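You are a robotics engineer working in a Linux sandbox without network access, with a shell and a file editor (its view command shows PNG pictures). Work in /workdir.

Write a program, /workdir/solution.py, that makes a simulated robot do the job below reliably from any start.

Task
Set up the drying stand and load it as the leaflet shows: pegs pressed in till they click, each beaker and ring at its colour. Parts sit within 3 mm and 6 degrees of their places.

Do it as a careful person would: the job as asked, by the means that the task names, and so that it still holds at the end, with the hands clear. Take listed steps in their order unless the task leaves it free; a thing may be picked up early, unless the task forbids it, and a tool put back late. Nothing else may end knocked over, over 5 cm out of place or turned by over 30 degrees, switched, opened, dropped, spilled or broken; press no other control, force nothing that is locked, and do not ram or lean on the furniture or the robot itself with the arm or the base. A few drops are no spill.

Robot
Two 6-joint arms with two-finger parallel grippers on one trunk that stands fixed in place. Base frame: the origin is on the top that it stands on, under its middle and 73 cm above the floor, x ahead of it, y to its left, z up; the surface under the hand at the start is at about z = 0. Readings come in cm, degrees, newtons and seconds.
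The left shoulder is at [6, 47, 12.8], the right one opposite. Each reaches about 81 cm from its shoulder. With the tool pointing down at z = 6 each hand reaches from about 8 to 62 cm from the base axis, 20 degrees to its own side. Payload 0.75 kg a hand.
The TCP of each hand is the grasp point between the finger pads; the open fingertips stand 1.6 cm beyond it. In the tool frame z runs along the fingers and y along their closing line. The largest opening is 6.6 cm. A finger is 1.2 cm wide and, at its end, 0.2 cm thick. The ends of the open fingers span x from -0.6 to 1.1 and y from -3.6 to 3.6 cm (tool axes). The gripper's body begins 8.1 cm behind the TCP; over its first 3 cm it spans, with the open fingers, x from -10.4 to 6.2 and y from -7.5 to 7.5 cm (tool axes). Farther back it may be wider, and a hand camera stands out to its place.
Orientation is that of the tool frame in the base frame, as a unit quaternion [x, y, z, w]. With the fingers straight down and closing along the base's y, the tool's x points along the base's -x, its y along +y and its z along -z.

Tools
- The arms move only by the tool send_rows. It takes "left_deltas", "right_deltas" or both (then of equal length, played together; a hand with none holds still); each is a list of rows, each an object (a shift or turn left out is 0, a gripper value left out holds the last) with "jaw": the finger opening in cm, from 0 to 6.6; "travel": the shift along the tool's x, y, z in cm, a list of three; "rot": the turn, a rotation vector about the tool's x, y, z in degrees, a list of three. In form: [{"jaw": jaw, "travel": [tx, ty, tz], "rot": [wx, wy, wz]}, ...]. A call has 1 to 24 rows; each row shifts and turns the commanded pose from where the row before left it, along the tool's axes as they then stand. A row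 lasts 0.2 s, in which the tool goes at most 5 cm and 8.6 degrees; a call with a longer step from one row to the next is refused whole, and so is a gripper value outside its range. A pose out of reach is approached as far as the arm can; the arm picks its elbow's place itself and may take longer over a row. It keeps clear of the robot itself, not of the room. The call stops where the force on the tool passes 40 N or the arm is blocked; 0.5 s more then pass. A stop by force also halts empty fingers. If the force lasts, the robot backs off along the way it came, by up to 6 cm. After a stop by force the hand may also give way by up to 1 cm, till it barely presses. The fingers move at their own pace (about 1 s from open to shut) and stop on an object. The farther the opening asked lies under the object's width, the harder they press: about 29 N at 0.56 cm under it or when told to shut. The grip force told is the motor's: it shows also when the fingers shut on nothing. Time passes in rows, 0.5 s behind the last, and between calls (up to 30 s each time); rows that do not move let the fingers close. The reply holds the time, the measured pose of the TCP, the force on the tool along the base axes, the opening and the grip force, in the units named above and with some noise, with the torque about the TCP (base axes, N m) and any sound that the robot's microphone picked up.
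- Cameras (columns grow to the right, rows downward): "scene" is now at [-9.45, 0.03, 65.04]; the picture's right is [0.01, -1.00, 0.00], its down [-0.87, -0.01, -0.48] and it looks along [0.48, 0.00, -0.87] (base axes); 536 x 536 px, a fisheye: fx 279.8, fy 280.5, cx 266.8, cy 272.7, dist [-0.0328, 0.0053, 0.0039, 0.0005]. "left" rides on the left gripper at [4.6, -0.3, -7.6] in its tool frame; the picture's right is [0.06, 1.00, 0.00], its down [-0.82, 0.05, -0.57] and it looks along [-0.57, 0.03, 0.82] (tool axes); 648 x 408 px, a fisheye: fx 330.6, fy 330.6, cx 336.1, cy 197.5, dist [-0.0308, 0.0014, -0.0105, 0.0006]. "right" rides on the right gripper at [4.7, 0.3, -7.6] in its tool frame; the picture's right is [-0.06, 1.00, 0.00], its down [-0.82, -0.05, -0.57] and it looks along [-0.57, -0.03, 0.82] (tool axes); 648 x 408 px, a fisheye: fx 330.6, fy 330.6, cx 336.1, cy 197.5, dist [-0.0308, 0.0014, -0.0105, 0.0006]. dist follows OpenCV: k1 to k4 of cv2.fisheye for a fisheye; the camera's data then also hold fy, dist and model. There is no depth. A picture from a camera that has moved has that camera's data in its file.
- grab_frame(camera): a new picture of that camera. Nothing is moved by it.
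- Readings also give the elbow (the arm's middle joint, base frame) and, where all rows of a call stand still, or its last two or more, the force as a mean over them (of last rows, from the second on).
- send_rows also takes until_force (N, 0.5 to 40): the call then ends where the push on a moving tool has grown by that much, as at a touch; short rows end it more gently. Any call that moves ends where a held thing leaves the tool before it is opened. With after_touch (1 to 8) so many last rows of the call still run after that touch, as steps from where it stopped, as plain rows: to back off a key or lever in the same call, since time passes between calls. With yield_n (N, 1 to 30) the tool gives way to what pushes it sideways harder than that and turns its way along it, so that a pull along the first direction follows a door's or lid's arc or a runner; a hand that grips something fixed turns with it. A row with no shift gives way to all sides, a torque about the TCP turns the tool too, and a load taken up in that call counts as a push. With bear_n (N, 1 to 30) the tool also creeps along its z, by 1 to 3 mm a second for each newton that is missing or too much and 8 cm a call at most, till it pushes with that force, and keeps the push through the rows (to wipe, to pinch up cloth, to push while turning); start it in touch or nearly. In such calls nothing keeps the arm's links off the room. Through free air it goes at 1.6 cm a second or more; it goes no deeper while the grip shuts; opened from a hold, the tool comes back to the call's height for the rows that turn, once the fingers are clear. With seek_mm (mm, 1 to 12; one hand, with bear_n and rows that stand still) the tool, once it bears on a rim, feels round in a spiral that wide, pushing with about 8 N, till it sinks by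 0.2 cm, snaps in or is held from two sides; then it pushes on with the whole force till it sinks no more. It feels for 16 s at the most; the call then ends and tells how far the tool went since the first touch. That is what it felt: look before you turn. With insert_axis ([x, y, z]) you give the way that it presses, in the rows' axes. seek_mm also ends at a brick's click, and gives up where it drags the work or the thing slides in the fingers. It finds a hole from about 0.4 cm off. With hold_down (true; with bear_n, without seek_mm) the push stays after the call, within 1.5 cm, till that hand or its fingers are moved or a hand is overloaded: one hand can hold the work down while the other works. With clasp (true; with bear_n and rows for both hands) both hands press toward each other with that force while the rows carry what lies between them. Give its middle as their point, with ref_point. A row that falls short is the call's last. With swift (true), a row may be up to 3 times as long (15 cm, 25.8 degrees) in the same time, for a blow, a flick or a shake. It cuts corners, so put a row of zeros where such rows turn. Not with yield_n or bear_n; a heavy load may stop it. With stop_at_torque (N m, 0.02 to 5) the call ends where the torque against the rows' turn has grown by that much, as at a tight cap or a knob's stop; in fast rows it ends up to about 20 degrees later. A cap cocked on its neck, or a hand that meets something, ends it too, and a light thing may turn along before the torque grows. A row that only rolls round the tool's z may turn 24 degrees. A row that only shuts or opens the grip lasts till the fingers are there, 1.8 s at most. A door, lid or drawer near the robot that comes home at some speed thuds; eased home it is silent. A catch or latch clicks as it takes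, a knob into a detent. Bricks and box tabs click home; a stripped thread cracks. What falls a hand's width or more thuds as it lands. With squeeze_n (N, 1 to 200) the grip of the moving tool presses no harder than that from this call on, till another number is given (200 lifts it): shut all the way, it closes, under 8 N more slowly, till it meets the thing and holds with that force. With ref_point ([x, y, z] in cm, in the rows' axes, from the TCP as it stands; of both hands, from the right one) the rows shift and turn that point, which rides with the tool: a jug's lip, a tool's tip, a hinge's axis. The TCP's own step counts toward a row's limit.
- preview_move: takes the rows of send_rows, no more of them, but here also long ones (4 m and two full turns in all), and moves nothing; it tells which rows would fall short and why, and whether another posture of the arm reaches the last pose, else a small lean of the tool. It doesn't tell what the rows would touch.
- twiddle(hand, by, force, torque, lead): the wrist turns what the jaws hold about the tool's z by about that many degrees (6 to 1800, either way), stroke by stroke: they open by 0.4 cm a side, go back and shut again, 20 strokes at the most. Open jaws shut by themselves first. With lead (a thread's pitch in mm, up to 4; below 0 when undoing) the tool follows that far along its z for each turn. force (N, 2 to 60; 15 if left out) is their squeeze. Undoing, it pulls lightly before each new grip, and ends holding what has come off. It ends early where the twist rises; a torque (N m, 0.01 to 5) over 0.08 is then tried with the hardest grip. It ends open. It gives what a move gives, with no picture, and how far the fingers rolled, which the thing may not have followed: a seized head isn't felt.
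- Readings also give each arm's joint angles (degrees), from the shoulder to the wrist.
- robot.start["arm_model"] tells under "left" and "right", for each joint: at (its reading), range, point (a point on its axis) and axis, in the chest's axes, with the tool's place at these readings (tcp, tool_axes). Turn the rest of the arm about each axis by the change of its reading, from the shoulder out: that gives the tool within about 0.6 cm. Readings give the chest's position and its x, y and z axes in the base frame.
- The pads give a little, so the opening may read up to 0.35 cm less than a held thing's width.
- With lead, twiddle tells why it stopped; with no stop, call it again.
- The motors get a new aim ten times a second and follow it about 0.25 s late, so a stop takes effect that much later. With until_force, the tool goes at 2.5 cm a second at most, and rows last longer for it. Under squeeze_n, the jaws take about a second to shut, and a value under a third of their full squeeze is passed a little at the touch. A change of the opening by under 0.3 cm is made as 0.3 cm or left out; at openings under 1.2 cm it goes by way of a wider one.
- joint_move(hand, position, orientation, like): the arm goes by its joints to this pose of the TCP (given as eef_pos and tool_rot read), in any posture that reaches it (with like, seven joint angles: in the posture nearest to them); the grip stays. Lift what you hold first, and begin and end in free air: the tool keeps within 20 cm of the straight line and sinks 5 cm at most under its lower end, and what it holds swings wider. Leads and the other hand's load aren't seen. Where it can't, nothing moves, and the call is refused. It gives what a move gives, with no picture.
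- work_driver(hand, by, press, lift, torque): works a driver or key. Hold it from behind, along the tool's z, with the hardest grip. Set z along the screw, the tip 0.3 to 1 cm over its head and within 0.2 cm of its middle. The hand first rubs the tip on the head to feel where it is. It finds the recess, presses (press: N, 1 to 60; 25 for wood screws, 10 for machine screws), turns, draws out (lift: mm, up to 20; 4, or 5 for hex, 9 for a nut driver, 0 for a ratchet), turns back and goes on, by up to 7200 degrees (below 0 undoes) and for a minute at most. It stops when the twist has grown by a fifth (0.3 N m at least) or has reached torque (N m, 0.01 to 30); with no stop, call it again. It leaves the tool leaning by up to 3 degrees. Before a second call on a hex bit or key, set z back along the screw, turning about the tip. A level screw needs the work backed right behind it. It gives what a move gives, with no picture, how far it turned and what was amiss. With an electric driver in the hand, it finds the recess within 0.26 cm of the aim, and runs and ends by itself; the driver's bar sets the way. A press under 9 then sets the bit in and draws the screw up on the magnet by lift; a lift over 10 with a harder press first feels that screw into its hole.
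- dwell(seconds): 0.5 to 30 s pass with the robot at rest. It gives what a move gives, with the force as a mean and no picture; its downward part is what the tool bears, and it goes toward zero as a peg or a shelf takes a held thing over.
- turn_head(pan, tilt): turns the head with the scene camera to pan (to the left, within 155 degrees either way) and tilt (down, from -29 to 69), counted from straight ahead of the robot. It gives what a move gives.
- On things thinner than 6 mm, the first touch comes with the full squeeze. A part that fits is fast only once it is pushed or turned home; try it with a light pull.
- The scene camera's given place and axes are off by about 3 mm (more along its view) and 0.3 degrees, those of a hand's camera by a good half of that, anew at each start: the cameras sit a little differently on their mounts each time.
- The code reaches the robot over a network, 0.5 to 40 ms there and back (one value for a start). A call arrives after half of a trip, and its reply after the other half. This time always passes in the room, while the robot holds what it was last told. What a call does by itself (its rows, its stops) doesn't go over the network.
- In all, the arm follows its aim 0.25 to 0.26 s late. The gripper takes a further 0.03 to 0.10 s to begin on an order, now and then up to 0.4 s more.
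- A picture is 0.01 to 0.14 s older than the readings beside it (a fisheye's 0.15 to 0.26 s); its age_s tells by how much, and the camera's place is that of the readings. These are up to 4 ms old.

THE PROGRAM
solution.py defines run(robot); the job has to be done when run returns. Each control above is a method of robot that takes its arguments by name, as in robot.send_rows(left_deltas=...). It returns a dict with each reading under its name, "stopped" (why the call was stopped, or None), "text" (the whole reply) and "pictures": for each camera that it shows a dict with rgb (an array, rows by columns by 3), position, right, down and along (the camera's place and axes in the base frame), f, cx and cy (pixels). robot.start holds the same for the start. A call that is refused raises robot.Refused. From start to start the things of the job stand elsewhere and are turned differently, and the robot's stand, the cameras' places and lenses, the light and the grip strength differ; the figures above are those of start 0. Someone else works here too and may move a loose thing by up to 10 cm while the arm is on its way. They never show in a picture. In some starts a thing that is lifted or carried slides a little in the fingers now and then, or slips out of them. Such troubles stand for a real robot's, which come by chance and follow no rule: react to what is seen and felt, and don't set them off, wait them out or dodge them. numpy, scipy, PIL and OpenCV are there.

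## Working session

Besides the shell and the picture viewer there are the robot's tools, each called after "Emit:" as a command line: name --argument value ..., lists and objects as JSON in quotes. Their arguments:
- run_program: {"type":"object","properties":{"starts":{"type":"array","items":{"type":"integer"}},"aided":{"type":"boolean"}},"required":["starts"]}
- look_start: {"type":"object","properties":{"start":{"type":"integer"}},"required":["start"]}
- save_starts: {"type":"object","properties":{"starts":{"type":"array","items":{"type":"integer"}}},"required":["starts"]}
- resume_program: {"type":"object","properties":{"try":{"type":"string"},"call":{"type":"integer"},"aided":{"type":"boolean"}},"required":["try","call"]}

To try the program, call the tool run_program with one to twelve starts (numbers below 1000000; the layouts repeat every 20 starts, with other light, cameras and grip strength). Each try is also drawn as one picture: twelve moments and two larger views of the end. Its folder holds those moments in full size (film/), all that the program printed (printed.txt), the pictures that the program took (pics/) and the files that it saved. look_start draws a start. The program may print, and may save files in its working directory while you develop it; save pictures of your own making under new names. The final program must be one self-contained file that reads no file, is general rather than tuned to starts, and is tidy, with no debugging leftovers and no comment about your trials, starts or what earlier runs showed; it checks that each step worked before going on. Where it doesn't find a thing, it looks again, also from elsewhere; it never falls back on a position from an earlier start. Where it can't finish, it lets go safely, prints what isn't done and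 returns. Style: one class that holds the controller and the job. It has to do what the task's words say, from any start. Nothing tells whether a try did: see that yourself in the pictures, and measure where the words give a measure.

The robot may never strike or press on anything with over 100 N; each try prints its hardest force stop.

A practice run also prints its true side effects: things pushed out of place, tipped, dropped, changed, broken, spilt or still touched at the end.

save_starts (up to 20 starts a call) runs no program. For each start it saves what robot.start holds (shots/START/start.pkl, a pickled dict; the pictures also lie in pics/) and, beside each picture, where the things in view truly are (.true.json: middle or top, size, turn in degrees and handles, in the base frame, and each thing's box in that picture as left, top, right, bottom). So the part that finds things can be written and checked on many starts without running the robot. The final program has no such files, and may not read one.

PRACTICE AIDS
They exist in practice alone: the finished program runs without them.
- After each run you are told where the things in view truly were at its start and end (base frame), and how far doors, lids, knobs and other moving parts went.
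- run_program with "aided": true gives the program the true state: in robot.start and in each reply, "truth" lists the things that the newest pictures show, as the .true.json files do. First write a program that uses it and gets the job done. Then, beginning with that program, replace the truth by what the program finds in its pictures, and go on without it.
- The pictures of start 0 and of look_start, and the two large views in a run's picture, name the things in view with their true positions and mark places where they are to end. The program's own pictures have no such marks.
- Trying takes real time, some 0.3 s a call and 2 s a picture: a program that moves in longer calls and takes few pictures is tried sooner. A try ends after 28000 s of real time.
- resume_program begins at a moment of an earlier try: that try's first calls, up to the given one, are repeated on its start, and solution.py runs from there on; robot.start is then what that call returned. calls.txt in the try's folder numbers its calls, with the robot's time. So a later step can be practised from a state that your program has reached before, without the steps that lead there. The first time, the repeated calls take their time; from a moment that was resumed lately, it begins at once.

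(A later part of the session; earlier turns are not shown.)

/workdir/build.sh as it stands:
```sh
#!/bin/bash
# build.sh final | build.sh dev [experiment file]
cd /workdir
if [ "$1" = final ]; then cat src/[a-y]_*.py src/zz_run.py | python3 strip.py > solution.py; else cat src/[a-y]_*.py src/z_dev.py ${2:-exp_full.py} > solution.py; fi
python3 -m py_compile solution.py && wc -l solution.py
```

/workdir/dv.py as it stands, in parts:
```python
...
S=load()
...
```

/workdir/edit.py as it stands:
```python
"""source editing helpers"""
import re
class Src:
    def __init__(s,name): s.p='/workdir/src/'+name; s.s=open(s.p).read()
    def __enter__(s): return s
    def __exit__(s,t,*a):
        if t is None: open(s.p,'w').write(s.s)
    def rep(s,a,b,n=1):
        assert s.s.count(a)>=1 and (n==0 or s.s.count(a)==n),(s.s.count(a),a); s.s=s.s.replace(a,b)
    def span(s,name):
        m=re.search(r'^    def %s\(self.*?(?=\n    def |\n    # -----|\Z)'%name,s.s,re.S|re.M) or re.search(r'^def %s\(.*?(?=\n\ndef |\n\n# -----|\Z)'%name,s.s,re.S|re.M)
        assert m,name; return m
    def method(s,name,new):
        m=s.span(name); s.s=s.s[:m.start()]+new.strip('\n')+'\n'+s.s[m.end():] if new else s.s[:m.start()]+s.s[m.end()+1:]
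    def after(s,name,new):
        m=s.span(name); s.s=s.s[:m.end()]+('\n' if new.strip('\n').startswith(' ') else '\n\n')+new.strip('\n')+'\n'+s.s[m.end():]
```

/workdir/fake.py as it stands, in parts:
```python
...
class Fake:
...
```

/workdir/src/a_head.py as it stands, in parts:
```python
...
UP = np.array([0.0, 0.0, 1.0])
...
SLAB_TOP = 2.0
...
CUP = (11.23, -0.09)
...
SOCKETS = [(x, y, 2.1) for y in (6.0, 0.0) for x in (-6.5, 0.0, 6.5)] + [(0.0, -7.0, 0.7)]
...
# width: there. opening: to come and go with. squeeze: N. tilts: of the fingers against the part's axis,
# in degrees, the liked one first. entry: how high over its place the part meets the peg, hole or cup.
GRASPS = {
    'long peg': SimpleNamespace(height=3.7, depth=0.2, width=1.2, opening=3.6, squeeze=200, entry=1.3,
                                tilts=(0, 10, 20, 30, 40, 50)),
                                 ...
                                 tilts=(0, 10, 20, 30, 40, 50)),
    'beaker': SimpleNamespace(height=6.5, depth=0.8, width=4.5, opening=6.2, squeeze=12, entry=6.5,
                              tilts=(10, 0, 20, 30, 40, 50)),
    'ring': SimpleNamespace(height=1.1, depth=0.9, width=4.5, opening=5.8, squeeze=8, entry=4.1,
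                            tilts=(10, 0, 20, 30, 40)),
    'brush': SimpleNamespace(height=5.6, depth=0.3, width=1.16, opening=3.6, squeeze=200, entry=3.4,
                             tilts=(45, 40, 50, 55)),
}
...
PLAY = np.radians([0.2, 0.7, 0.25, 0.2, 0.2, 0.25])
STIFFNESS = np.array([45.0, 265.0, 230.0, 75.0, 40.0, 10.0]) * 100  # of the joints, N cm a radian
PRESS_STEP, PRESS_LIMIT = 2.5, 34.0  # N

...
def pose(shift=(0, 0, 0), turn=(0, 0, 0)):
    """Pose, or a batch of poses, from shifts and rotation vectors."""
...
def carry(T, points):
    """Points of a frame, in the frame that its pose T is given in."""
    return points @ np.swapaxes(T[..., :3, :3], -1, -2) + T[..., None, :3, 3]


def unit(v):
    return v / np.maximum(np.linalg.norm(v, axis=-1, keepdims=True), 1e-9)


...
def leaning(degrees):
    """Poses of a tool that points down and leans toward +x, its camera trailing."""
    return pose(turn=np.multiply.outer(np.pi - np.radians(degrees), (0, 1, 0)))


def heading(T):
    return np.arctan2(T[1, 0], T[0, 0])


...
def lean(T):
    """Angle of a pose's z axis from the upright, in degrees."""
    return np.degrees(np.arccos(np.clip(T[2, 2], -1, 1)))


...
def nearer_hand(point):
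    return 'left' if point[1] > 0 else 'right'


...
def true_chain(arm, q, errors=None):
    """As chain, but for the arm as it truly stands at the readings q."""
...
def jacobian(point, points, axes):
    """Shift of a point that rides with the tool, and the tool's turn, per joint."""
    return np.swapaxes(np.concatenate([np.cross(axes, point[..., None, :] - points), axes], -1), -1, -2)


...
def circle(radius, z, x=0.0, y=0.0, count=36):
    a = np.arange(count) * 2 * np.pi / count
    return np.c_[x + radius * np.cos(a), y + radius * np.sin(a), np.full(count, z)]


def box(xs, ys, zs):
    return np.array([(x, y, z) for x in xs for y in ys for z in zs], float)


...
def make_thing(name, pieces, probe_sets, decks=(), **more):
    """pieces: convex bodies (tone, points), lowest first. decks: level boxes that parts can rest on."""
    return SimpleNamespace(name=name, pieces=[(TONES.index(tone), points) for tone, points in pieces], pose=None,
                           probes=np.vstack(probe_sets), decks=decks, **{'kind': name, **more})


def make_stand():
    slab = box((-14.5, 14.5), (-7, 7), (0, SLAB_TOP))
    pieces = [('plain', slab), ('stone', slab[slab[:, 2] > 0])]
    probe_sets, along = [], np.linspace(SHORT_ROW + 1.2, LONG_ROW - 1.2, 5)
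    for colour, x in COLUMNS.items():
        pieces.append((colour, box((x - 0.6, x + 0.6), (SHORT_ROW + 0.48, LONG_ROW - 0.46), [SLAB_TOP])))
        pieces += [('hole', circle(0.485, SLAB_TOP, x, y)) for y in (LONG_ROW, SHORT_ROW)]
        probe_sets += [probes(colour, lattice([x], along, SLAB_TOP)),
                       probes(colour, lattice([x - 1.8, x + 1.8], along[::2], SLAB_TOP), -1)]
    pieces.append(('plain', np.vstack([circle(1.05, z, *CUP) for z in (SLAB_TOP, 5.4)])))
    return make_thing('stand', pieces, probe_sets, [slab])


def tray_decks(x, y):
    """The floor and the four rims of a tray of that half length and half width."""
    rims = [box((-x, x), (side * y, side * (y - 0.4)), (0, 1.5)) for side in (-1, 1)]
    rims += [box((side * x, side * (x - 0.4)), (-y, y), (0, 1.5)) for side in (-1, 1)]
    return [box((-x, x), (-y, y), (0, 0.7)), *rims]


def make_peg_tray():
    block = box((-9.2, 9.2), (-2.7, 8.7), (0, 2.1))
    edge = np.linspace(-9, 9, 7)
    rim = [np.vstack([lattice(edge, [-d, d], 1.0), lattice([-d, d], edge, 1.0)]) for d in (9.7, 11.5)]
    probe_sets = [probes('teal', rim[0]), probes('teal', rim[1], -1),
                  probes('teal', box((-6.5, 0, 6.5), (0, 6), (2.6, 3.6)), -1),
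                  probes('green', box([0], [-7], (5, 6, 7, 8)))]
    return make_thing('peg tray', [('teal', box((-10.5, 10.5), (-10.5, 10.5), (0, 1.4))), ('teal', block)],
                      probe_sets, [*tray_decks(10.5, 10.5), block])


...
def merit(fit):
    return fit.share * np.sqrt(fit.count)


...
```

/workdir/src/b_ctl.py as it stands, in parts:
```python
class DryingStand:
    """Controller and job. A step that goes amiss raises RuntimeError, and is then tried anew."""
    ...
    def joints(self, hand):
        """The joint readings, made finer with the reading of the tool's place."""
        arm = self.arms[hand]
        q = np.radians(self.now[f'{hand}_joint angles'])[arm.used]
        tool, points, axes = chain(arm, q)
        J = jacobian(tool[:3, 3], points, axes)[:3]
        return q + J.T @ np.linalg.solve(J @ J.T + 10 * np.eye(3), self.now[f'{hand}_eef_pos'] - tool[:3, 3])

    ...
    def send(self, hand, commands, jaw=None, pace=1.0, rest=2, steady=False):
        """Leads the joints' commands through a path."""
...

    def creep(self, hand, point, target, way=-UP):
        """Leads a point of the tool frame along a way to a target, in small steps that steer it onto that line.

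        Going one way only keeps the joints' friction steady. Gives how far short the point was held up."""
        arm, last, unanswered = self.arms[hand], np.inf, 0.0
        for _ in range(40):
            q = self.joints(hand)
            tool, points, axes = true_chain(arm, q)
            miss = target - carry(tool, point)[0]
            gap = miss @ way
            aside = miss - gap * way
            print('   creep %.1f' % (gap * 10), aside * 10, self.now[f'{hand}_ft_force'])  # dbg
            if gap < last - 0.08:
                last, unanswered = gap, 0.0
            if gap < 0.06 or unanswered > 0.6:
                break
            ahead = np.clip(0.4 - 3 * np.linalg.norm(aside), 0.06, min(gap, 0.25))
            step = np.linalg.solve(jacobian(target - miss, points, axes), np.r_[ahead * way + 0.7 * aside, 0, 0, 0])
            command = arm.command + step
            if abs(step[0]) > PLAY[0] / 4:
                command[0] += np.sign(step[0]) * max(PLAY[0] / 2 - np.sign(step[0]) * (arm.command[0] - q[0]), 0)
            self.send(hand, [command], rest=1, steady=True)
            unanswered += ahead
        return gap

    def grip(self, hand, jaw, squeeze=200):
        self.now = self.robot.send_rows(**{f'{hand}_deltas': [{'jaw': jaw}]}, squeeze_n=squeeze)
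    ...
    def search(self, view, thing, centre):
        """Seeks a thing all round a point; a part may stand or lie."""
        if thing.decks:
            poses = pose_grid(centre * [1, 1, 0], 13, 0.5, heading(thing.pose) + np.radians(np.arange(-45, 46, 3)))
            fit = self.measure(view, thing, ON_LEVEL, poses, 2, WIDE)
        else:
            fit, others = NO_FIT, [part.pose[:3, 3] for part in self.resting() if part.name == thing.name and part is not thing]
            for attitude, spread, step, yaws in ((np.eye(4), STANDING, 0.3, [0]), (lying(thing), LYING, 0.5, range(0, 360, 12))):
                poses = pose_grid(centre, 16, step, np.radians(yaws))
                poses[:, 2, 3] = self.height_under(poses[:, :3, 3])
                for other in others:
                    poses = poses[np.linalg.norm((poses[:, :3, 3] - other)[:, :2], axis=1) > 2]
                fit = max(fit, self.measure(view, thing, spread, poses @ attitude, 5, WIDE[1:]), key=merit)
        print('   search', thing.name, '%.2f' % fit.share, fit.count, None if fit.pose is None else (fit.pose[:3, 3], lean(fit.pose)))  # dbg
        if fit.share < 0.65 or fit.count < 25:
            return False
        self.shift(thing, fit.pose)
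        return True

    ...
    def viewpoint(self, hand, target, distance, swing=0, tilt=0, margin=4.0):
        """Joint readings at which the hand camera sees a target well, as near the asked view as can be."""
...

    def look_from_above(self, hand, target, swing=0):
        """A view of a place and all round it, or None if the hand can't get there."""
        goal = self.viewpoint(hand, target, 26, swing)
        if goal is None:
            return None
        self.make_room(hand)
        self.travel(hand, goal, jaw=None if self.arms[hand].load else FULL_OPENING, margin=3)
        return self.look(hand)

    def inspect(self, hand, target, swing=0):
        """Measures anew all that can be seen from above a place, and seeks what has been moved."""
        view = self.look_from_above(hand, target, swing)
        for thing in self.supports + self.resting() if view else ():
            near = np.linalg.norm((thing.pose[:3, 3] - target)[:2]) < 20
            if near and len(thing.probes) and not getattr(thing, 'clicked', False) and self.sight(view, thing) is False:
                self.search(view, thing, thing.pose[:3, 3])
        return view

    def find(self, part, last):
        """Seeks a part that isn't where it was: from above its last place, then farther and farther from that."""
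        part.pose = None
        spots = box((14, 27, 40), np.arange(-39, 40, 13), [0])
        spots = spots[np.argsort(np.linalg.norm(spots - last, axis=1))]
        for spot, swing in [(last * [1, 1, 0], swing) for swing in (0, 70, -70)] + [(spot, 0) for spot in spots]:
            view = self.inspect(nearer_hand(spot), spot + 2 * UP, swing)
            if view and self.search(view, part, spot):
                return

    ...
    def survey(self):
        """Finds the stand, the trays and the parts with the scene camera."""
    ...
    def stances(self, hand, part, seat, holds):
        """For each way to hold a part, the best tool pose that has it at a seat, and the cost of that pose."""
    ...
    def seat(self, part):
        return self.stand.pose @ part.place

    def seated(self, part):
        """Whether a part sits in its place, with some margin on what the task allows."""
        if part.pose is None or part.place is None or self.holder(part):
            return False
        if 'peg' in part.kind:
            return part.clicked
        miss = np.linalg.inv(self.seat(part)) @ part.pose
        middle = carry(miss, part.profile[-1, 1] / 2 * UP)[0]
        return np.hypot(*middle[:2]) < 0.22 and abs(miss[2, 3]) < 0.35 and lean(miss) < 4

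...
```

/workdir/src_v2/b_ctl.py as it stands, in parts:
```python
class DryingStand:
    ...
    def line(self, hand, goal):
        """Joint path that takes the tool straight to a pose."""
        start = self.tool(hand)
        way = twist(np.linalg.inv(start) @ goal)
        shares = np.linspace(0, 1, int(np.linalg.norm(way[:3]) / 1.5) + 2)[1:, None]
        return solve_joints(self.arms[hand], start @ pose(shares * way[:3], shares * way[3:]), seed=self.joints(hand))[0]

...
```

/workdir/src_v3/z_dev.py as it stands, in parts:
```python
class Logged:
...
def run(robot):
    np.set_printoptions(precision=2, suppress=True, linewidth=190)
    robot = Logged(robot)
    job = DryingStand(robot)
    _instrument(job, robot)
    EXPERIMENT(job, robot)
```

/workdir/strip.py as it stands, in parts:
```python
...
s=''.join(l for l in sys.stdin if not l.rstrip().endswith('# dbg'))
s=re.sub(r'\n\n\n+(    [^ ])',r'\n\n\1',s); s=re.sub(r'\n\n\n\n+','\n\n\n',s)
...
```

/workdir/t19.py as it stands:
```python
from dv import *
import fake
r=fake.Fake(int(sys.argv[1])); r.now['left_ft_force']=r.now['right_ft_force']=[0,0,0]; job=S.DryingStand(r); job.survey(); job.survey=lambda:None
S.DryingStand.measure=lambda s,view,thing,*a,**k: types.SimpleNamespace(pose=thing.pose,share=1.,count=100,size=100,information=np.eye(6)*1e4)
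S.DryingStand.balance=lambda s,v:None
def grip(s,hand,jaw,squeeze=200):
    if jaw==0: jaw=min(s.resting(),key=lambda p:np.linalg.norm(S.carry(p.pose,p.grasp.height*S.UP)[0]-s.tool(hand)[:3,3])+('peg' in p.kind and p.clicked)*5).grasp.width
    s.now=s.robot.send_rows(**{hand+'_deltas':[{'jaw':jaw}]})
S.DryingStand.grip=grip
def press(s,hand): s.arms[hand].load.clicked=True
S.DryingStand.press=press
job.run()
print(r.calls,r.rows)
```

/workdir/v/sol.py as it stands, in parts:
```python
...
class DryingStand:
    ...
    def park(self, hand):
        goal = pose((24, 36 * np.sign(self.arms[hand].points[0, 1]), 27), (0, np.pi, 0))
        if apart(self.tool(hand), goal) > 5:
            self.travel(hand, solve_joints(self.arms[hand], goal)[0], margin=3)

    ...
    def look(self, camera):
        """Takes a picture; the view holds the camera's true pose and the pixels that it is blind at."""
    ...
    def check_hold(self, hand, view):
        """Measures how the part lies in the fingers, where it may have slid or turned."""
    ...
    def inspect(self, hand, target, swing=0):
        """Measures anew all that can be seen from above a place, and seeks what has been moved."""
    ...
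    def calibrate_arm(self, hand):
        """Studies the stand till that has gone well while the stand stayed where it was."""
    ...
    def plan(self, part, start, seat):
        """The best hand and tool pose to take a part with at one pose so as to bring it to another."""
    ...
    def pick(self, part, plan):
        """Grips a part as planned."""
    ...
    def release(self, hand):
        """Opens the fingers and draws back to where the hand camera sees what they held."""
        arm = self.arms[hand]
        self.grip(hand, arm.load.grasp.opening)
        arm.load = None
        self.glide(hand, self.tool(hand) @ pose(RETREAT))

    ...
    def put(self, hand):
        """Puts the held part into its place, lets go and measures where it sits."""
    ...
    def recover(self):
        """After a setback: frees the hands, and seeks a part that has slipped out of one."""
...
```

```bash
cd /workdir && python3 - <<'E'
from edit import Src
with Src('b_ctl.py') as s:
    s.method('creep','''
    def creep(self, hand, point, target, way=-UP):
        """Leads a point of the tool frame along a way to a target, in small steps that steer it onto that line.

        Going one way only keeps the joints' friction steady. Gives how far short the point was held up."""
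        arm, last, push = self.arms[hand], np.inf, 0.0
        for _ in range(40):
            q = self.joints(hand)
            tool, points, axes = true_chain(arm, q)
            miss = target - carry(tool, point)[0]
            gap = miss @ way
            aside = np.linalg.norm(miss - gap * way)
            print('   creep %.1f' % (gap * 10), (miss - gap * way) * 10, self.now[f'{hand}_ft_force'], '%.1f' % push)  # dbg
            if gap < last - 0.1:
                last, push = gap, 0.0
            if gap < 0.06 or push > CREEP_LIMIT:
                break
            J = jacobian(target - miss, points, axes)
            ahead = min(np.clip(0.5 - 3 * aside, 0.1, 0.35), max(gap, 0.12))
            step = np.linalg.solve(J, np.r_[ahead * way + 0.7 * max(aside - 0.02, 0) * unit(miss - gap * way), 0, 0, 0])
            if abs(step[0]) > PLAY[0] / 4:
                step[0] += np.sign(step[0]) * max(PLAY[0] / 2 - np.sign(step[0]) * (arm.command[0] - q[0]), 0)
            self.send(hand, [arm.command + step], rest=0, steady=True)
            push += ahead / np.sum((way @ J[:3]) ** 2 / STIFFNESS)
        return gap
''')
    s.rep("np.hypot(*middle[:2]) < 0.22 and abs(miss[2, 3]) < 0.35 and lean(miss) < 4","np.hypot(*middle[:2]) < part.grasp.slack and abs(miss[2, 3]) < 0.45 and lean(miss) < 4.5")
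with Src('a_head.py') as s:
    s.rep("PRESS_STEP, PRESS_LIMIT = 2.5, 34.0  # N","CREEP_LIMIT, PRESS_STEP, PRESS_LIMIT = 7.5, 3.0, 34.0  # N")
    s.rep("""    return make_thing('peg tray', [('teal', box((-10.5, 10.5), (-10.5, 10.5), (0, 1.4))), ('teal', block)],
                      probe_sets, [*tray_decks(10.5, 10.5), block])""","""    pieces = [('teal', box((-10.5, 10.5), (-10.5, 10.5), (0, 1.4))), ('teal', block), ('plain', tube(*SOCKETS[-1]))]
    return make_thing('peg tray', pieces, probe_sets, [*tray_decks(10.5, 10.5), block])""")
    s.rep("pieces.append(('plain', np.vstack([circle(1.05, z, *CUP) for z in (SLAB_TOP, 5.4)])))","pieces.append(('plain', tube(*CUP, SLAB_TOP)))")
    s.after('box','''
def tube(x, y, z):
    """The outside of a cup that the brush stands in."""
    return np.vstack([circle(1.05, height, x, y) for height in (z, z + 3.4)])
''')
    s.rep("""# in degrees, the liked one first. entry: how high over its place the part meets the peg, hole or cup.
""","""# in degrees, the liked one first. entry: how high over its place the part meets the peg, hole or cup.
# slack: how far beside its place it may be seen to sit (the cup itself keeps the brush near enough).
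""")
    s.rep("squeeze=12, entry=6.5,","squeeze=12, entry=6.5, slack=0.22,"); s.rep("squeeze=8, entry=4.1,","squeeze=8, entry=4.1, slack=0.22,")
    s.rep("width=1.16, opening=3.6, squeeze=200, entry=3.4,","width=1.2, opening=3.6, squeeze=200, entry=3.4, slack=0.7,")
E
cat t18.py; cat > t18.py <<'E'
from dv import *
import fake
def setup(i):
    r=fake.Fake(i); job=S.DryingStand(r)
    import io,contextlib
    with contextlib.redirect_stdout(io.StringIO()): job.survey()
    k=0
    for kind,places in S.STEPS:
        for c,(x,y) in places.items():
            p=job.parts[k]; k+=1; p.place=S.pose((x,y,2))
    return job
if __name__=='__main__':
    for i in map(int,sys.argv[1:]):
        job=setup(i); b=job.parts[-1]
        for p in job.parts[:-1]: p.pose=job.seat(p)
        g=b.grasp; tilts=np.array([30,35,40,45,50,55,60,70,80])
        holds=np.linalg.inv(S.pose(g.height*S.UP)@S.leaning(tilts)@S.pose(-S.PAD-g.depth*S.UP))
        print(i,'brush',b.pose[:2,3],'cup',job.seat(b)[:2,3],'stand',job.stand.pose[:2,3],'%.0f'%np.degrees(S.heading(job.stand.pose)))
        for h in S.HANDS: print('   ',h,'take',job.stances(h,b,b.pose,holds)[1],'put',job.stances(h,b,job.seat(b),holds)[1])
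E
python3 t18.py 0 1 2 4 5 6 9 10 16 19
```

```text
from dv import *
import fake, io, contextlib
for i in map(int,sys.argv[1:]) if len(sys.argv)>1 else range(20):
    r=fake.Fake(i); job=S.DryingStand(r)
    with contextlib.redirect_stdout(io.StringIO()): job.survey()
    out='%2d %4d '%(i,np.degrees(S.heading(job.stand.pose))); t=time.time()
    cols=sorted(S.COLUMNS.items(),key=lambda c:-S.carry(job.stand.pose,np.array([c[1],0,0.]))[0,1])
    for kind,row in (('long peg',S.LONG_ROW),('short peg',S.SHORT_ROW),('beaker',S.LONG_ROW),('ring',S.SHORT_ROW)):
        left=[p for p in job.parts if p.kind==kind]
        for c,x in (cols if 'peg' in kind else cols[::-1]):
            seat=job.stand.pose@S.pose((x,row,2)); opts=[(job.plan(p,seat),p) for p in left if 'peg' in kind or c in p.name]
            pl,p=min(opts,key=lambda o:o[0].cost if o[0] else 1e9); left=[q for q in left if q is not p]; p.pose=seat
            out+=(' %s%2d:%4.1f'%(pl.hand[0],pl.tilt,pl.cost) if pl else '  ------ ')
        out+=' |'
    pl=job.plan(job.parts[-1],job.stand.pose@S.pose((*S.CUP,2))); out+=(' %s%2d:%4.1f'%(pl.hand[0],pl.tilt,pl.cost) if pl else ' ----')
    print(out,'%.0fs'%(time.time()-t),flush=True)
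0 brush [ 25.72 -28.67] cup [16.65  4.44] stand [26.06 -1.69] 147
    left take [inf inf inf inf inf inf inf inf inf] put [2.06 2.57 2.64 2.56 2.44 2.29 2.14 2.16 2.52]
    right take [0.81 0.85 0.89 0.93 0.99 1.02 1.1  1.26 1.48] put [2.46 3.87 4.22 5.55  inf  inf  inf  inf  inf]
1 brush [ 26.06 -28.56] cup [41.13 -3.39] stand [31.02  1.51] -25
    left take [inf inf inf inf inf inf inf inf inf] put [1.71 2.98  inf 8.94  inf  inf  inf  inf  inf]
    right take [0.8  0.87 0.9  0.93 0.97 1.03 1.1  1.26 1.43] put [1.79 1.8  2.33 2.45 2.39 2.28 2.27 2.11 2.53]
2 brush [ 25.53 -27.17] cup [37.49 11.81] stand [36.52  0.62] 86
    left take [ inf  inf  inf  inf  inf  inf  inf 5.62  inf] put [1.91 2.46 2.54 2.44 2.35 2.27 2.13 2.   2.16]
    right take [0.81 0.84 0.9  0.93 0.97 1.03 1.12 1.27 1.43] put [3.47 3.4   inf  inf  inf  inf  inf  inf  inf]
4 brush [ 25.95 -27.35] cup [21.75 -5.88] stand [31.44 -0.2 ] -149
    left take [ inf  inf  inf  inf  inf  inf  inf 6.89  inf] put [1.84 1.9  2.39 2.55 2.58 2.6  2.59 2.73 6.43]
    right take [0.8  0.84 0.9  0.93 0.97 1.03 1.12 1.27 1.43] put [2.01 2.56 2.52 2.4  2.32 2.36 2.35 2.32 2.49]
5 brush [ 26.42 -27.63] cup [24.08 -5.72] stand [35.25 -4.55] -174
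    left take [inf inf inf inf inf inf inf inf inf] put [1.79 1.81 2.36 2.5  2.52 2.48 2.43 2.91 5.55]
    right take [0.8  0.86 0.91 0.94 0.97 1.05 1.12 1.29 1.47] put [1.9  2.58 2.51 2.44 2.29 2.13 2.47 2.28 2.46]
6 brush [ 27.05 -28.33] cup [38.89  5.77] stand [29.63 -0.58] 35
    left take [inf inf inf inf inf inf inf inf inf] put [2.24 2.33 2.51 2.45 2.33 2.24 2.2  2.   2.35]
    right take [0.8  0.85 0.9  0.93 0.96 1.04 1.12 1.28 1.63] put [2.45 2.33 2.34 2.34 2.33 2.22 2.12 1.96  inf]
9 brush [ 27.09 -28.48] cup [42.55 -6.06] stand [31.65 -3.36] -13
    left take [inf inf inf inf inf inf inf inf inf] put [2.15 3.26  inf 8.52  inf  inf  inf  inf  inf]
    right take [0.8  0.86 0.91 0.94 0.97 1.05 1.12 1.28 1.45] put [1.78 1.86 2.46 2.5  2.45 2.35 2.37 2.23 2.68]
10 brush [ 27.43 -29.06] cup [39.21 11.44] stand [38.2   0.25] 85
    left take [inf inf inf inf inf inf inf inf inf] put [1.83 2.42 2.54 2.47 2.4  2.26 2.21 1.98 2.3 ]
    right take [0.8  0.87 0.91 0.94 0.97 1.05 1.11 1.28 1.45] put [4.84 3.52  inf  inf  inf  inf  inf  inf  inf]
16 brush [ 27.   -26.69] cup [42.52 -4.62] stand [31.37 -3.26] -7
    left take [ inf  inf  inf  inf  inf  inf  inf 4.95  inf] put [2.13 3.4  4.55 4.73  inf  inf 5.55  inf  inf]
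    right take [0.8  0.84 0.91 0.94 0.97 1.07 1.14 1.33 1.49] put [1.82 1.83 2.35 2.48 2.44 2.36 2.26 2.28 2.52]
19 brush [ 26.77 -28.63] cup [43.78  3.31] stand [33.47 -1.14] 24
    left take [inf inf inf inf inf inf inf inf inf] put [2.38 2.43 2.48 2.49 2.46 2.4  2.33 2.67 2.68]
    right take [0.8  0.85 0.9  0.93 0.97 1.03 1.11 1.27 1.48] put [2.41 2.27 2.29 2.3  2.32 2.3  2.27 3.04  inf]
```

```bash
cd /workdir && cat > exp_b.py <<'E'


def EXPERIMENT(job, robot):
    job.survey()
    job.calibrate_arm('right')
    job.inspect('right', job.peg_tray.pose[:3, 3] + 3 * UP)
    brush = job.parts[-1]
    brush.place = pose((*CUP, SLAB_TOP))
    g = brush.grasp
    for tilt, height, width, squeeze in ((55, 5.6, 1.2, 200), (45, 5.1, 1.2, 200), (35, 5.6, 1.2, 200), (35, 5.1, 1.2, 200), (30, 5.1, 1.2, 200), (10, 10.2, 2.0, 8)):
        g.tilts, g.height, g.width, g.squeeze = (tilt,), height, width, squeeze
        g.opening = 3.6 if height < 8 else 4.4
        try:
            job.pick(brush, job.plan(brush, brush.pose, brush.pose))
            job.check_hold('right', job.look('right'))
            if height > 8:
                job.put('right')
            else:
                job.release('right')
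        except RuntimeError as e:
            print('Setback', e)
            job.recover()
    job.park('right')
E
./build.sh dev exp_b.py
```

```text
1346 solution.py
```

Emit:
run_program --starts '[2]' --aided true

```text
start 2: the program ran to its end; ended at 210 s after 141 calls; force stops 0; side effects: none; picture: runs/012_start2/film.png
truly, at the start (base frame, cm): stone drying stand base middle [35.6, 0.2, 2.7], turned 85.0 degrees; pink beaker middle [37.2, 21.9, 4.6], turned -90.0 degrees; pink beaker ring middle [28.8, 29.5, 1.5], turned -90.0 degrees; yellow beaker middle [37.2, 37.1, 4.6], turned -90.0 degrees; yellow beaker ring middle [28.8, 22.3, 1.5], turned -90.0 degrees; blue beaker middle [37.2, 29.5, 4.6], turned -90.0 degrees; blue beaker ring middle [28.8, 36.7, 1.5], turned -90.0 degrees; small green brush middle [24.6, -27.2, 6.8], turned -92.0 degrees; long drying peg middle [37.8, -21.2, 4.8], turned -92.0 degrees; short drying peg middle [31.8, -21.0, 3.6], turned -92.0 degrees; long drying peg middle [37.6, -27.7, 4.8], turned -92.0 degrees; short drying peg middle [31.6, -27.5, 3.6], turned -92.0 degrees; long drying peg middle [37.3, -34.2, 4.8], turned -92.0 degrees; short drying peg middle [31.3, -34.0, 3.6], turned -92.0 degrees; teal peg tray middle [31.6, -27.5, 1.7], turned -92.0 degrees; white beaker tray middle [33.0, 29.5, 0.7], turned -90.0 degrees
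truly, at the end (base frame, cm): stone drying stand base middle [35.6, 0.2, 2.7], turned 85.0 degrees; pink beaker middle [37.2, 21.9, 4.6], turned -90.0 degrees; pink beaker ring middle [28.8, 29.5, 1.5], turned -90.0 degrees; yellow beaker middle [37.2, 37.1, 4.6], turned -90.0 degrees; yellow beaker ring middle [28.8, 22.3, 1.5], turned -90.0 degrees; blue beaker middle [37.2, 29.5, 4.6], turned -90.0 degrees; blue beaker ring middle [28.8, 36.7, 1.5], turned -90.0 degrees; small green brush middle [24.7, -27.2, 6.8], turned -93.0 degrees; long drying peg middle [37.9, -21.2, 4.8], turned -92.0 degrees; short drying peg middle [31.9, -21.0, 3.6], turned -92.0 degrees; long drying peg middle [37.6, -27.7, 4.8], turned -92.0 degrees; short drying peg middle [31.6, -27.5, 3.6], turned -92.0 degrees; long drying peg middle [37.4, -34.2, 4.8], turned -93.0 degrees; short drying peg middle [31.4, -33.9, 3.6], turned -92.0 degrees; white beaker tray middle [33.0, 29.5, 0.7], turned -90.0 degrees; yellow t-shirt middle [38.3, 53.5, 1.1], its own corners (two of the hem, then the upper outer ends) [[49.3, 56.3, 1.3], [49.2, 48.7, 0.8], [41.3, 46.9, 0.9], [41.3, 59.8, 1.1]], the middle of its top edge [49.5, 54.0, 0.9], 28% lying open
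brush 0.00 0 None
[122 right]
   sight stand 0.92 196 [-0.21  0.33  0.36  0.    0.08  0.1 ]
   search brush 0.00 0 None
[125 left]
   sight stand 0.83 167 [-7.34 11.34 -5.7  -0.02 -1.35 -4.33]
   sight pink beaker 0.82 60 [  5.97 -13.18  -2.89   1.51  -1.8    0.  ]
   sight yellow ring 0.92 44 [ 5.53 -7.23 -0.66  0.7  -0.76  0.  ]
   search brush 0.00 0 None
[127 left]
   sight yellow ring 0.94 47 [  3.36 -11.27  -0.34   0.27  -0.98   0.  ]
   search brush 0.00 0 None
[129 left]
   sight stand 0.93 123 [ 8.63  0.11 -4.07 -0.02  0.1   0.62]
   sight pink beaker 0.70 28 [-2.84  8.44 -0.27 -0.22  0.03 -0.  ]
   search brush 0.00 0 None
[131 left]
   sight pink beaker 0.89 55 [-6.16 -5.34 -2.02  0.09 -1.11 -0.  ]
   sight yellow beaker 0.92 45 [12.39 -7.19 -2.14  2.27 -0.86  0.  ]
   sight blue beaker 0.81 26 [  1.14 -11.19   0.08   1.16  -0.27   0.  ]
   sight pink ring 0.88 57 [ 2.92 -4.83 -1.94  0.23 -0.25  0.  ]
   sight yellow ring 0.97 58 [-11.39  15.12  -3.13   0.31   0.13  -0.  ]
   sight blue ring 0.92 56 [ 8.12 -6.49 -1.25  0.62 -0.53  0.  ]
   search brush 0.00 0 None
[133 left]
   sight pink ring 0.87 27 [  3.78 -12.15   0.45   0.07  -0.6   -0.  ]
   sight blue ring 0.98 46 [  4.14 -11.82   0.76   0.38  -1.22   0.  ]
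   search brush 0.00 0 None
[135 left]
   sight pink beaker 0.89 66 [-2.69  9.61 -1.24  0.12  0.84  0.  ]
   sight yellow beaker 0.68 34 [-4.83  9.    0.2   0.09  0.07 -0.  ]
   sight blue beaker 0.73 59 [-2.76  7.5  -3.92 -0.36 -0.59 -0.01]
   sight yellow ring 0.96 23 [-1.42 10.08 -0.33 -0.25  0.19 -0.  ]
   search brush 0.00 0 None
[137 left]
   sight pink beaker 1.00 26 [-13.02  -1.65  -0.13  -0.71  -0.1   -0.  ]
   sight yellow beaker 0.93 63 [-7.27 -5.32 -4.03 -0.34 -1.36 -0.  ]
   sight blue beaker 0.89 57 [-7.69 -3.15 -3.87 -0.02 -1.82 -0.  ]
   sight pink ring 0.78 35 [-16.32  18.64  -1.75   0.57   0.48   0.  ]
   sight blue ring 0.97 61 [-15.94  16.25  -2.91   0.14   0.02   0.  ]
   search brush 0.00 0 None
[139 left]
   sight pink ring 0.97 38 [ 4.22 -9.52 -0.54  0.39  0.22  0.  ]
   sight blue ring 0.98 42 [ 4.76 -9.04 -0.54  0.14  0.14  0.  ]
   search brush 0.00 0 None
[141 left]
   sight pink beaker 0.82 33 [ 2.36  8.11 -1.74 -0.59 -0.05  0.  ]
   sight yellow beaker 0.90 70 [-2.28  7.31 -2.33  0.07  1.2   0.  ]
   sight blue beaker 0.86 57 [-1.52  7.82 -1.35  0.36  1.34  0.  ]
   sight yellow ring 1.00 25 [-10.33   7.74  -0.62   0.13  -0.08  -0.  ]
   search brush 0.00 0 None
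Setback the brush was not where it had been
```

```bash
cd /workdir; awk '/PICK/,0' runs/012_start2/printed.txt | grep -v state | cut -c1-120 | awk '/creep/{c++; if (c>0) last=$0; next} {if (c) print "   (" c " creeps) " last; c=0; print}'; python3 score.py 012 | grep brush
```

```text
PICK brush right 55 2.1
[25 right]
   sight brush 0.91 30 [ 2.9   0.94 -0.27  0.11  0.13  0.  ]
   (7 creeps)    creep -0.1 [-0.   -0.18  0.24] [4.3, 10.6, -4.3] 1.4
   gripped 0.92 31.6
[34 right]
   hold brush 1.00 17 [-1.19  0.55  0.35  1.2  -0.6   0.  ] 0.92
PICK brush right 45 2.0
[39 right]
   sight brush 1.00 33 [-1.76 -2.64 -0.11 -0.15  0.84  0.  ]
   (7 creeps)    creep 0.1 [ 0.6  -0.02 -0.57] [9.8, 6.0, -3.2] 1.4
   gripped 1.15 32.0
[48 right]
   hold brush 1.00 15 [-0.52  0.19  0.28 -0.19 -0.48  0.  ] 1.15
PICK brush right 35 1.7
[52 right]
   sight brush 1.00 29 [-0.28 -0.13 -0.82 -0.16  0.05 -0.  ]
   (6 creeps)    creep -0.5 [ 0.66 -0.03 -0.44] [8.4, 4.8, -1.1] 1.5
   gripped 1.18 32.1
[60 right]
   hold brush 1.00 14 [-0.31  0.03  0.49  0.03 -0.37  0.  ] 1.18
PICK brush right 35 1.7
[65 right]
   sight brush 1.00 29 [ 2.06  1.96 -0.33 -0.96 -0.15 -0.  ]
   (7 creeps)    creep 0.1 [ 0.04  0.38 -0.26] [3.6, 7.9, -0.9] 1.3
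   gripped 1.09 31.8
[74 right]
   hold brush 1.00 10 [ 0.12  0.09  1.11 -0.2   0.19  0.  ] 1.09
PICK brush right 30 1.6
[78 right]
   sight brush 1.00 27 [-0.18  0.58  0.03 -0.03 -0.13 -0.  ]
   (8 creeps)    creep -0.0 [ 0.02  0.66 -0.37] [1.0, 4.4, 2.5] 2.5
   gripped 1.06 31.4
[88 right]
   hold brush 1.00 8 [ 0.21  0.1   0.65 -0.04  0.32  0.  ] 1.06
PICK brush right 10 0.1
[92 right]
[94 right]
   sight peg tray 0.99 111 [-0.29  0.87 -0.4  -0.01 -0.01 -0.19]
   sight long peg 0.95 55 [ 0.71 -1.38  1.2   0.15  0.1  -0.  ]
   sight long peg 1.00 36 [-0.05 -0.8   0.09  0.08  0.1  -0.  ]
   sight short peg 1.00 47 [ 0.61 -1.05  1.16  0.09 -0.22  0.  ]
   sight short peg 0.96 49 [ 0.39 -0.9   1.23  0.    0.04 -0.  ]
   sight short peg 1.00 51 [-0.01 -1.    1.33 -0.11 -0.07  0.  ]
   search brush 0.03 1 (array([ 27.44, -22.98,   1.3 ]), np.float64(86.87753882189845))
[96 right]
   sight peg tray 0.87 79 [ 0.44 -0.47  0.16 -0.03 -0.01 -0.15]
   sight long peg 0.97 63 [-0.11  0.35  0.56 -0.11  0.25 -0.  ]
   sight long peg 1.00 55 [-0.16  0.21  0.8   0.09  0.05 -0.  ]
   sight short peg 1.00 35 [ 0.21  0.61  0.42 -0.07  0.19 -0.  ]
   sight short peg 1.00 49 [-0.14  0.6   0.64  0.27  0.09 -0.  ]
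   search brush 0.14 4 (array([ 24.57, -21.39,   1.3 ]), np.float64(86.88541438150057))
[98 right]
   sight peg tray 0.96 110 [ 0.05  0.83  0.22 -0.03  0.    0.18]
   sight long peg 1.00 63 [-0.6  -1.55  0.56  0.4  -0.34  0.  ]
   sight long peg 1.00 60 [-0.75 -1.67  1.28 -0.09 -0.81 -0.  ]
   sight short peg 1.00 26 [-0.82 -1.78  0.32  0.12  0.14 -0.  ]
   sight short peg 1.00 50 [-0.99 -1.99  0.96 -0.03  0.03  0.  ]
   sight short peg 1.00 48 [-1.06 -0.83  0.6   0.14  0.1   0.  ]
   search brush 0.00 0 None
[100 right]
   sight peg tray 0.95 106 [-0.49 -0.56 -0.31  0.06 -0.01 -0.07]
   sight long peg 0.95 59 [ 0.34 -0.61  0.51  0.48 -0.12  0.  ]
   sight long peg 1.00 35 [ 0.99  0.75  0.13 -0.12  0.27  0.  ]
   sight long peg 1.00 44 [0.59 0.45 0.42 0.25 0.29 0.  ]
   sight short peg 1.00 48 [ 1.23  0.9   0.73 -0.03  0.06 -0.  ]
   sight short peg 1.00 49 [1.27 0.97 0.18 0.03 0.02 0.  ]
   sight short peg 1.00 50 [ 0.83  0.68  0.56  0.02 -0.05 -0.  ]
   search brush 0.05 2 (array([ 27.18, -31.07,   1.29]), np.float64(86.8222231960224))
[102 right]
   sight peg tray 0.93 89 [-0.13  3.92 -0.14 -0.18  0.11  0.06]
   search brush 0.00 0 None
[104 right]
   sight peg tray 0.94 103 [-1.31 -4.02  0.47  0.08 -0.   -0.01]
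   sight long peg 0.93 54 [ 3.03 -0.58  0.41  0.21 -0.07 -0.  ]
   sight long peg 0.95 60 [ 2.8  -0.72  0.53 -0.05  0.2   0.  ]
   sight short peg 0.96 25 [ 3.09 -0.43  0.06  0.   -0.12 -0.  ]
   sight short peg 1.00 50 [ 3.17 -0.78  0.71  0.2  -0.17 -0.  ]
   search brush 0.38 3 (array([ 26.98, -20.91,   1.31]), np.float64(87.07357757289749))
[106 right]
   sight peg tray 0.97 61 [1.85 0.2  0.36 0.03 0.01 0.  ]
   sight stand 0.91 183 [ 0.5  -0.39  0.12  0.05 -0.05 -0.01]
   sight long peg 1.00 64 [-2.39 -0.48 -0.27 -0.01 -0.29 -0.  ]
   sight long peg 1.00 63 [-5.44  0.02 -0.31  0.15 -0.32  0.  ]
   sight short peg 1.00 51 [-2.34 -0.56  0.19  0.2   0.09 -0.  ]
   sight short peg 1.00 30 [-6.05 -0.1   0.15 -0.02  0.08  0.  ]
   search brush 0.00 0 None
[108 right]
   sight peg tray 0.95 86 [-0.57  0.01 -0.92 -0.09 -0.03 -0.04]
   sight long peg 1.00 69 [ 2.    1.4   0.62 -0.44  0.18 -0.  ]
   sight long peg 1.00 66 [ 2.09  1.44  0.47 -0.39  0.48  0.  ]
   sight long peg 1.00 53 [-3.37  1.42  0.32 -0.51  0.19 -0.  ]
   sight short peg 1.00 51 [ 2.12  1.53  0.59  0.07 -0.22  0.  ]
   search brush 0.00 0 None
[110 right]
   sight short peg 0.97 36 [-0.33 -1.34  0.42  0.16 -0.1   0.  ]
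   search brush 0.71 10 (array([ 25.28, -27.31,   0.71]), np.float64(0.1328404133890227))
[112 right]
   search brush 0.25 2 (array([ 23.78, -25.58,   0.7 ]), np.float64(0.20320239517832464))
[114 right]
   sight peg tray 0.95 59 [-0.85  0.32 -0.34 -0.05 -0.04 -0.03]
   sight long peg 1.00 26 [ 1.88 -0.35 -0.04  0.25  0.14 -0.  ]
   sight long peg 1.00 53 [ 2.42 -0.27  0.35  0.23  0.28  0.  ]
   sight long peg 1.00 69 [ 2.7  -0.29  0.62  0.1  -0.13  0.  ]
   sight short peg 0.93 43 [ 1.85 -0.41  0.01  0.12  0.1   0.  ]
   sight short peg 0.98 50 [5.   1.3  0.17 0.04 0.02 0.  ]
   sight short peg 0.97 30 [-0.43  2.99  0.1   0.07  0.16  0.  ]
   search brush 0.03 1 (array([ 30.96, -36.13,   1.3 ]), np.float64(86.81479862490576))
[116 right]
   sight peg tray 0.94 44 [ 2.65  0.03 -0.01  0.    0.01  0.16]
   sight stand 0.89 143 [-0.34  0.36  0.15 -0.01  0.01  0.04]
   sight long peg 1.00 46 [-4.87  0.15  0.3  -0.31 -0.1  -0.  ]
   search brush 0.00 0 None
[118 right]
   sight stand 0.84 173 [-0.11 -0.4  -0.38  0.06  0.03 -0.06]
   search brush 0.00 0 None
[120 right]
   search brush 0.00 0 None
[122 right]
   sight stand 0.92 196 [-0.21  0.33  0.36  0.    0.08  0.1 ]
   search brush 0.00 0 None
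[125 left]
   sight stand 0.83 167 [-7.34 11.34 -5.7  -0.02 -1.35 -4.33]
   sight pink beaker 0.82 60 [  5.97 -13.18  -2.89   1.51  -1.8    0.  ]
   sight yellow ring 0.92 44 [ 5.53 -7.23 -0.66  0.7  -0.76  0.  ]
   search brush 0.00 0 None
[127 left]
   sight yellow ring 0.94 47 [  3.36 -11.27  -0.34   0.27  -0.98   0.  ]
   search brush 0.00 0 None
[129 left]
   sight stand 0.93 123 [ 8.63  0.11 -4.07 -0.02  0.1   0.62]
   sight pink beaker 0.70 28 [-2.84  8.44 -0.27 -0.22  0.03 -0.  ]
   search brush 0.00 0 None
[131 left]
   sight pink beaker 0.89 55 [-6.16 -5.34 -2.02  0.09 -1.11 -0.  ]
   sight yellow beaker 0.92 45 [12.39 -7.19 -2.14  2.27 -0.86  0.  ]
   sight blue beaker 0.81 26 [  1.14 -11.19   0.08   1.16  -0.27   0.  ]
   sight pink ring 0.88 57 [ 2.92 -4.83 -1.94  0.23 -0.25  0.  ]
   sight yellow ring 0.97 58 [-11.39  15.12  -3.13   0.31   0.13  -0.  ]
   sight blue ring 0.92 56 [ 8.12 -6.49 -1.25  0.62 -0.53  0.  ]
   search brush 0.00 0 None
[133 left]
   sight pink ring 0.87 27 [  3.78 -12.15   0.45   0.07  -0.6   -0.  ]
   sight blue ring 0.98 46 [  4.14 -11.82   0.76   0.38  -1.22   0.  ]
   search brush 0.00 0 None
[135 left]
   sight pink beaker 0.89 66 [-2.69  9.61 -1.24  0.12  0.84  0.  ]
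   sight yellow beaker 0.68 34 [-4.83  9.    0.2   0.09  0.07 -0.  ]
   sight blue beaker 0.73 59 [-2.76  7.5  -3.92 -0.36 -0.59 -0.01]
   sight yellow ring 0.96 23 [-1.42 10.08 -0.33 -0.25  0.19 -0.  ]
   search brush 0.00 0 None
[137 left]
   sight pink beaker 1.00 26 [-13.02  -1.65  -0.13  -0.71  -0.1   -0.  ]
   sight yellow beaker 0.93 63 [-7.27 -5.32 -4.03 -0.34 -1.36 -0.  ]
   sight blue beaker 0.89 57 [-7.69 -3.15 -3.87 -0.02 -1.82 -0.  ]
   sight pink ring 0.78 35 [-16.32  18.64  -1.75   0.57   0.48   0.  ]
   sight blue ring 0.97 61 [-15.94  16.25  -2.91   0.14   0.02   0.  ]
   search brush 0.00 0 None
[139 left]
   sight pink ring 0.97 38 [ 4.22 -9.52 -0.54  0.39  0.22  0.  ]
   sight blue ring 0.98 42 [ 4.76 -9.04 -0.54  0.14  0.14  0.  ]
   search brush 0.00 0 None
[141 left]
   sight pink beaker 0.82 33 [ 2.36  8.11 -1.74 -0.59 -0.05  0.  ]
   sight yellow beaker 0.90 70 [-2.28  7.31 -2.33  0.07  1.2   0.  ]
   sight blue beaker 0.86 57 [-1.52  7.82 -1.35  0.36  1.34  0.  ]
   sight yellow ring 1.00 25 [-10.33   7.74  -0.62   0.13  -0.08  -0.  ]
   search brush 0.00 0 None
Setback the brush was not where it had been
   small green brush        [-394.76   85.6 ] z [0.7, 12.9] tilt 0 call 141
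```

```bash
cd /workdir && python3 - <<'E'
from edit import Src
with Src('a_head.py') as s:
    s.rep("SimpleNamespace(height=5.6,","SimpleNamespace(height=5.3,"); s.rep("tilts=(45, 40, 50, 55)","tilts=(40, 45, 35, 50, 30)")
with Src('b_ctl.py') as s:
    s.rep("def look_from_above(self, hand, target, swing=0):","def look_from_above(self, hand, target, swing=0, tilt=0):")
    s.rep("goal = self.viewpoint(hand, target, 26, swing)","goal = self.viewpoint(hand, target, 26 - tilt / 8, swing, tilt)")
    s.rep("def inspect(self, hand, target, swing=0):","def inspect(self, hand, target, swing=0, tilt=0):")
    s.rep("view = self.look_from_above(hand, target, swing)","view = self.look_from_above(hand, target, swing, tilt)")
    s.rep("""        for spot, swing in [(last * [1, 1, 0], swing) for swing in (0, 70, -70)] + [(spot, 0) for spot in spots]:
            view = self.inspect(nearer_hand(spot), spot + 2 * UP, swing)""","""        near = [(last * [1, 1, 0], swing, tilt) for swing, tilt in ((0, 0), (0, 30), (70, 20), (-70, 20))]
        for spot, swing, tilt in near + [(spot, 0, 10) for spot in spots]:
            view = self.inspect(nearer_hand(spot), spot + 2 * UP, swing, tilt)""")
    s.rep("if fit.share < 0.65 or fit.count < 25:","if fit.share < 0.65 or merit(fit) < 3.8:")
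with Src('z_dev.py') as s:
    s.rep("    robot = Logged(robot)\n","""    import builtins, time
    dbg = open('dbg.txt', 'w')
    def both(*a, **k):
        builtins.print(*a, **k, file=dbg, flush=True)
        if str(a[0]).startswith(('Setback', 'Giving', 'Not in', 'The ')): builtins.print(*a)
    globals()['print'] = both
    robot = Logged(robot)
""")
    s.rep("    EXPERIMENT(job, robot)\n","    began = time.time()\n    EXPERIMENT(job, robot)\n    print('The try took %.0f s, cpu %.0f s' % (time.time() - began, time.process_time()))\n")
E
./build.sh dev; python3 t19.py 2 | grep -E "PICK brush|Setback|Giving|Not in|The |Trace|Error|UNRE|^[0-9]" | cut -c1-150
```

```text
1336 solution.py
PICK brush right 30 6.1
The drying stand is set up and loaded.
311 1422
```

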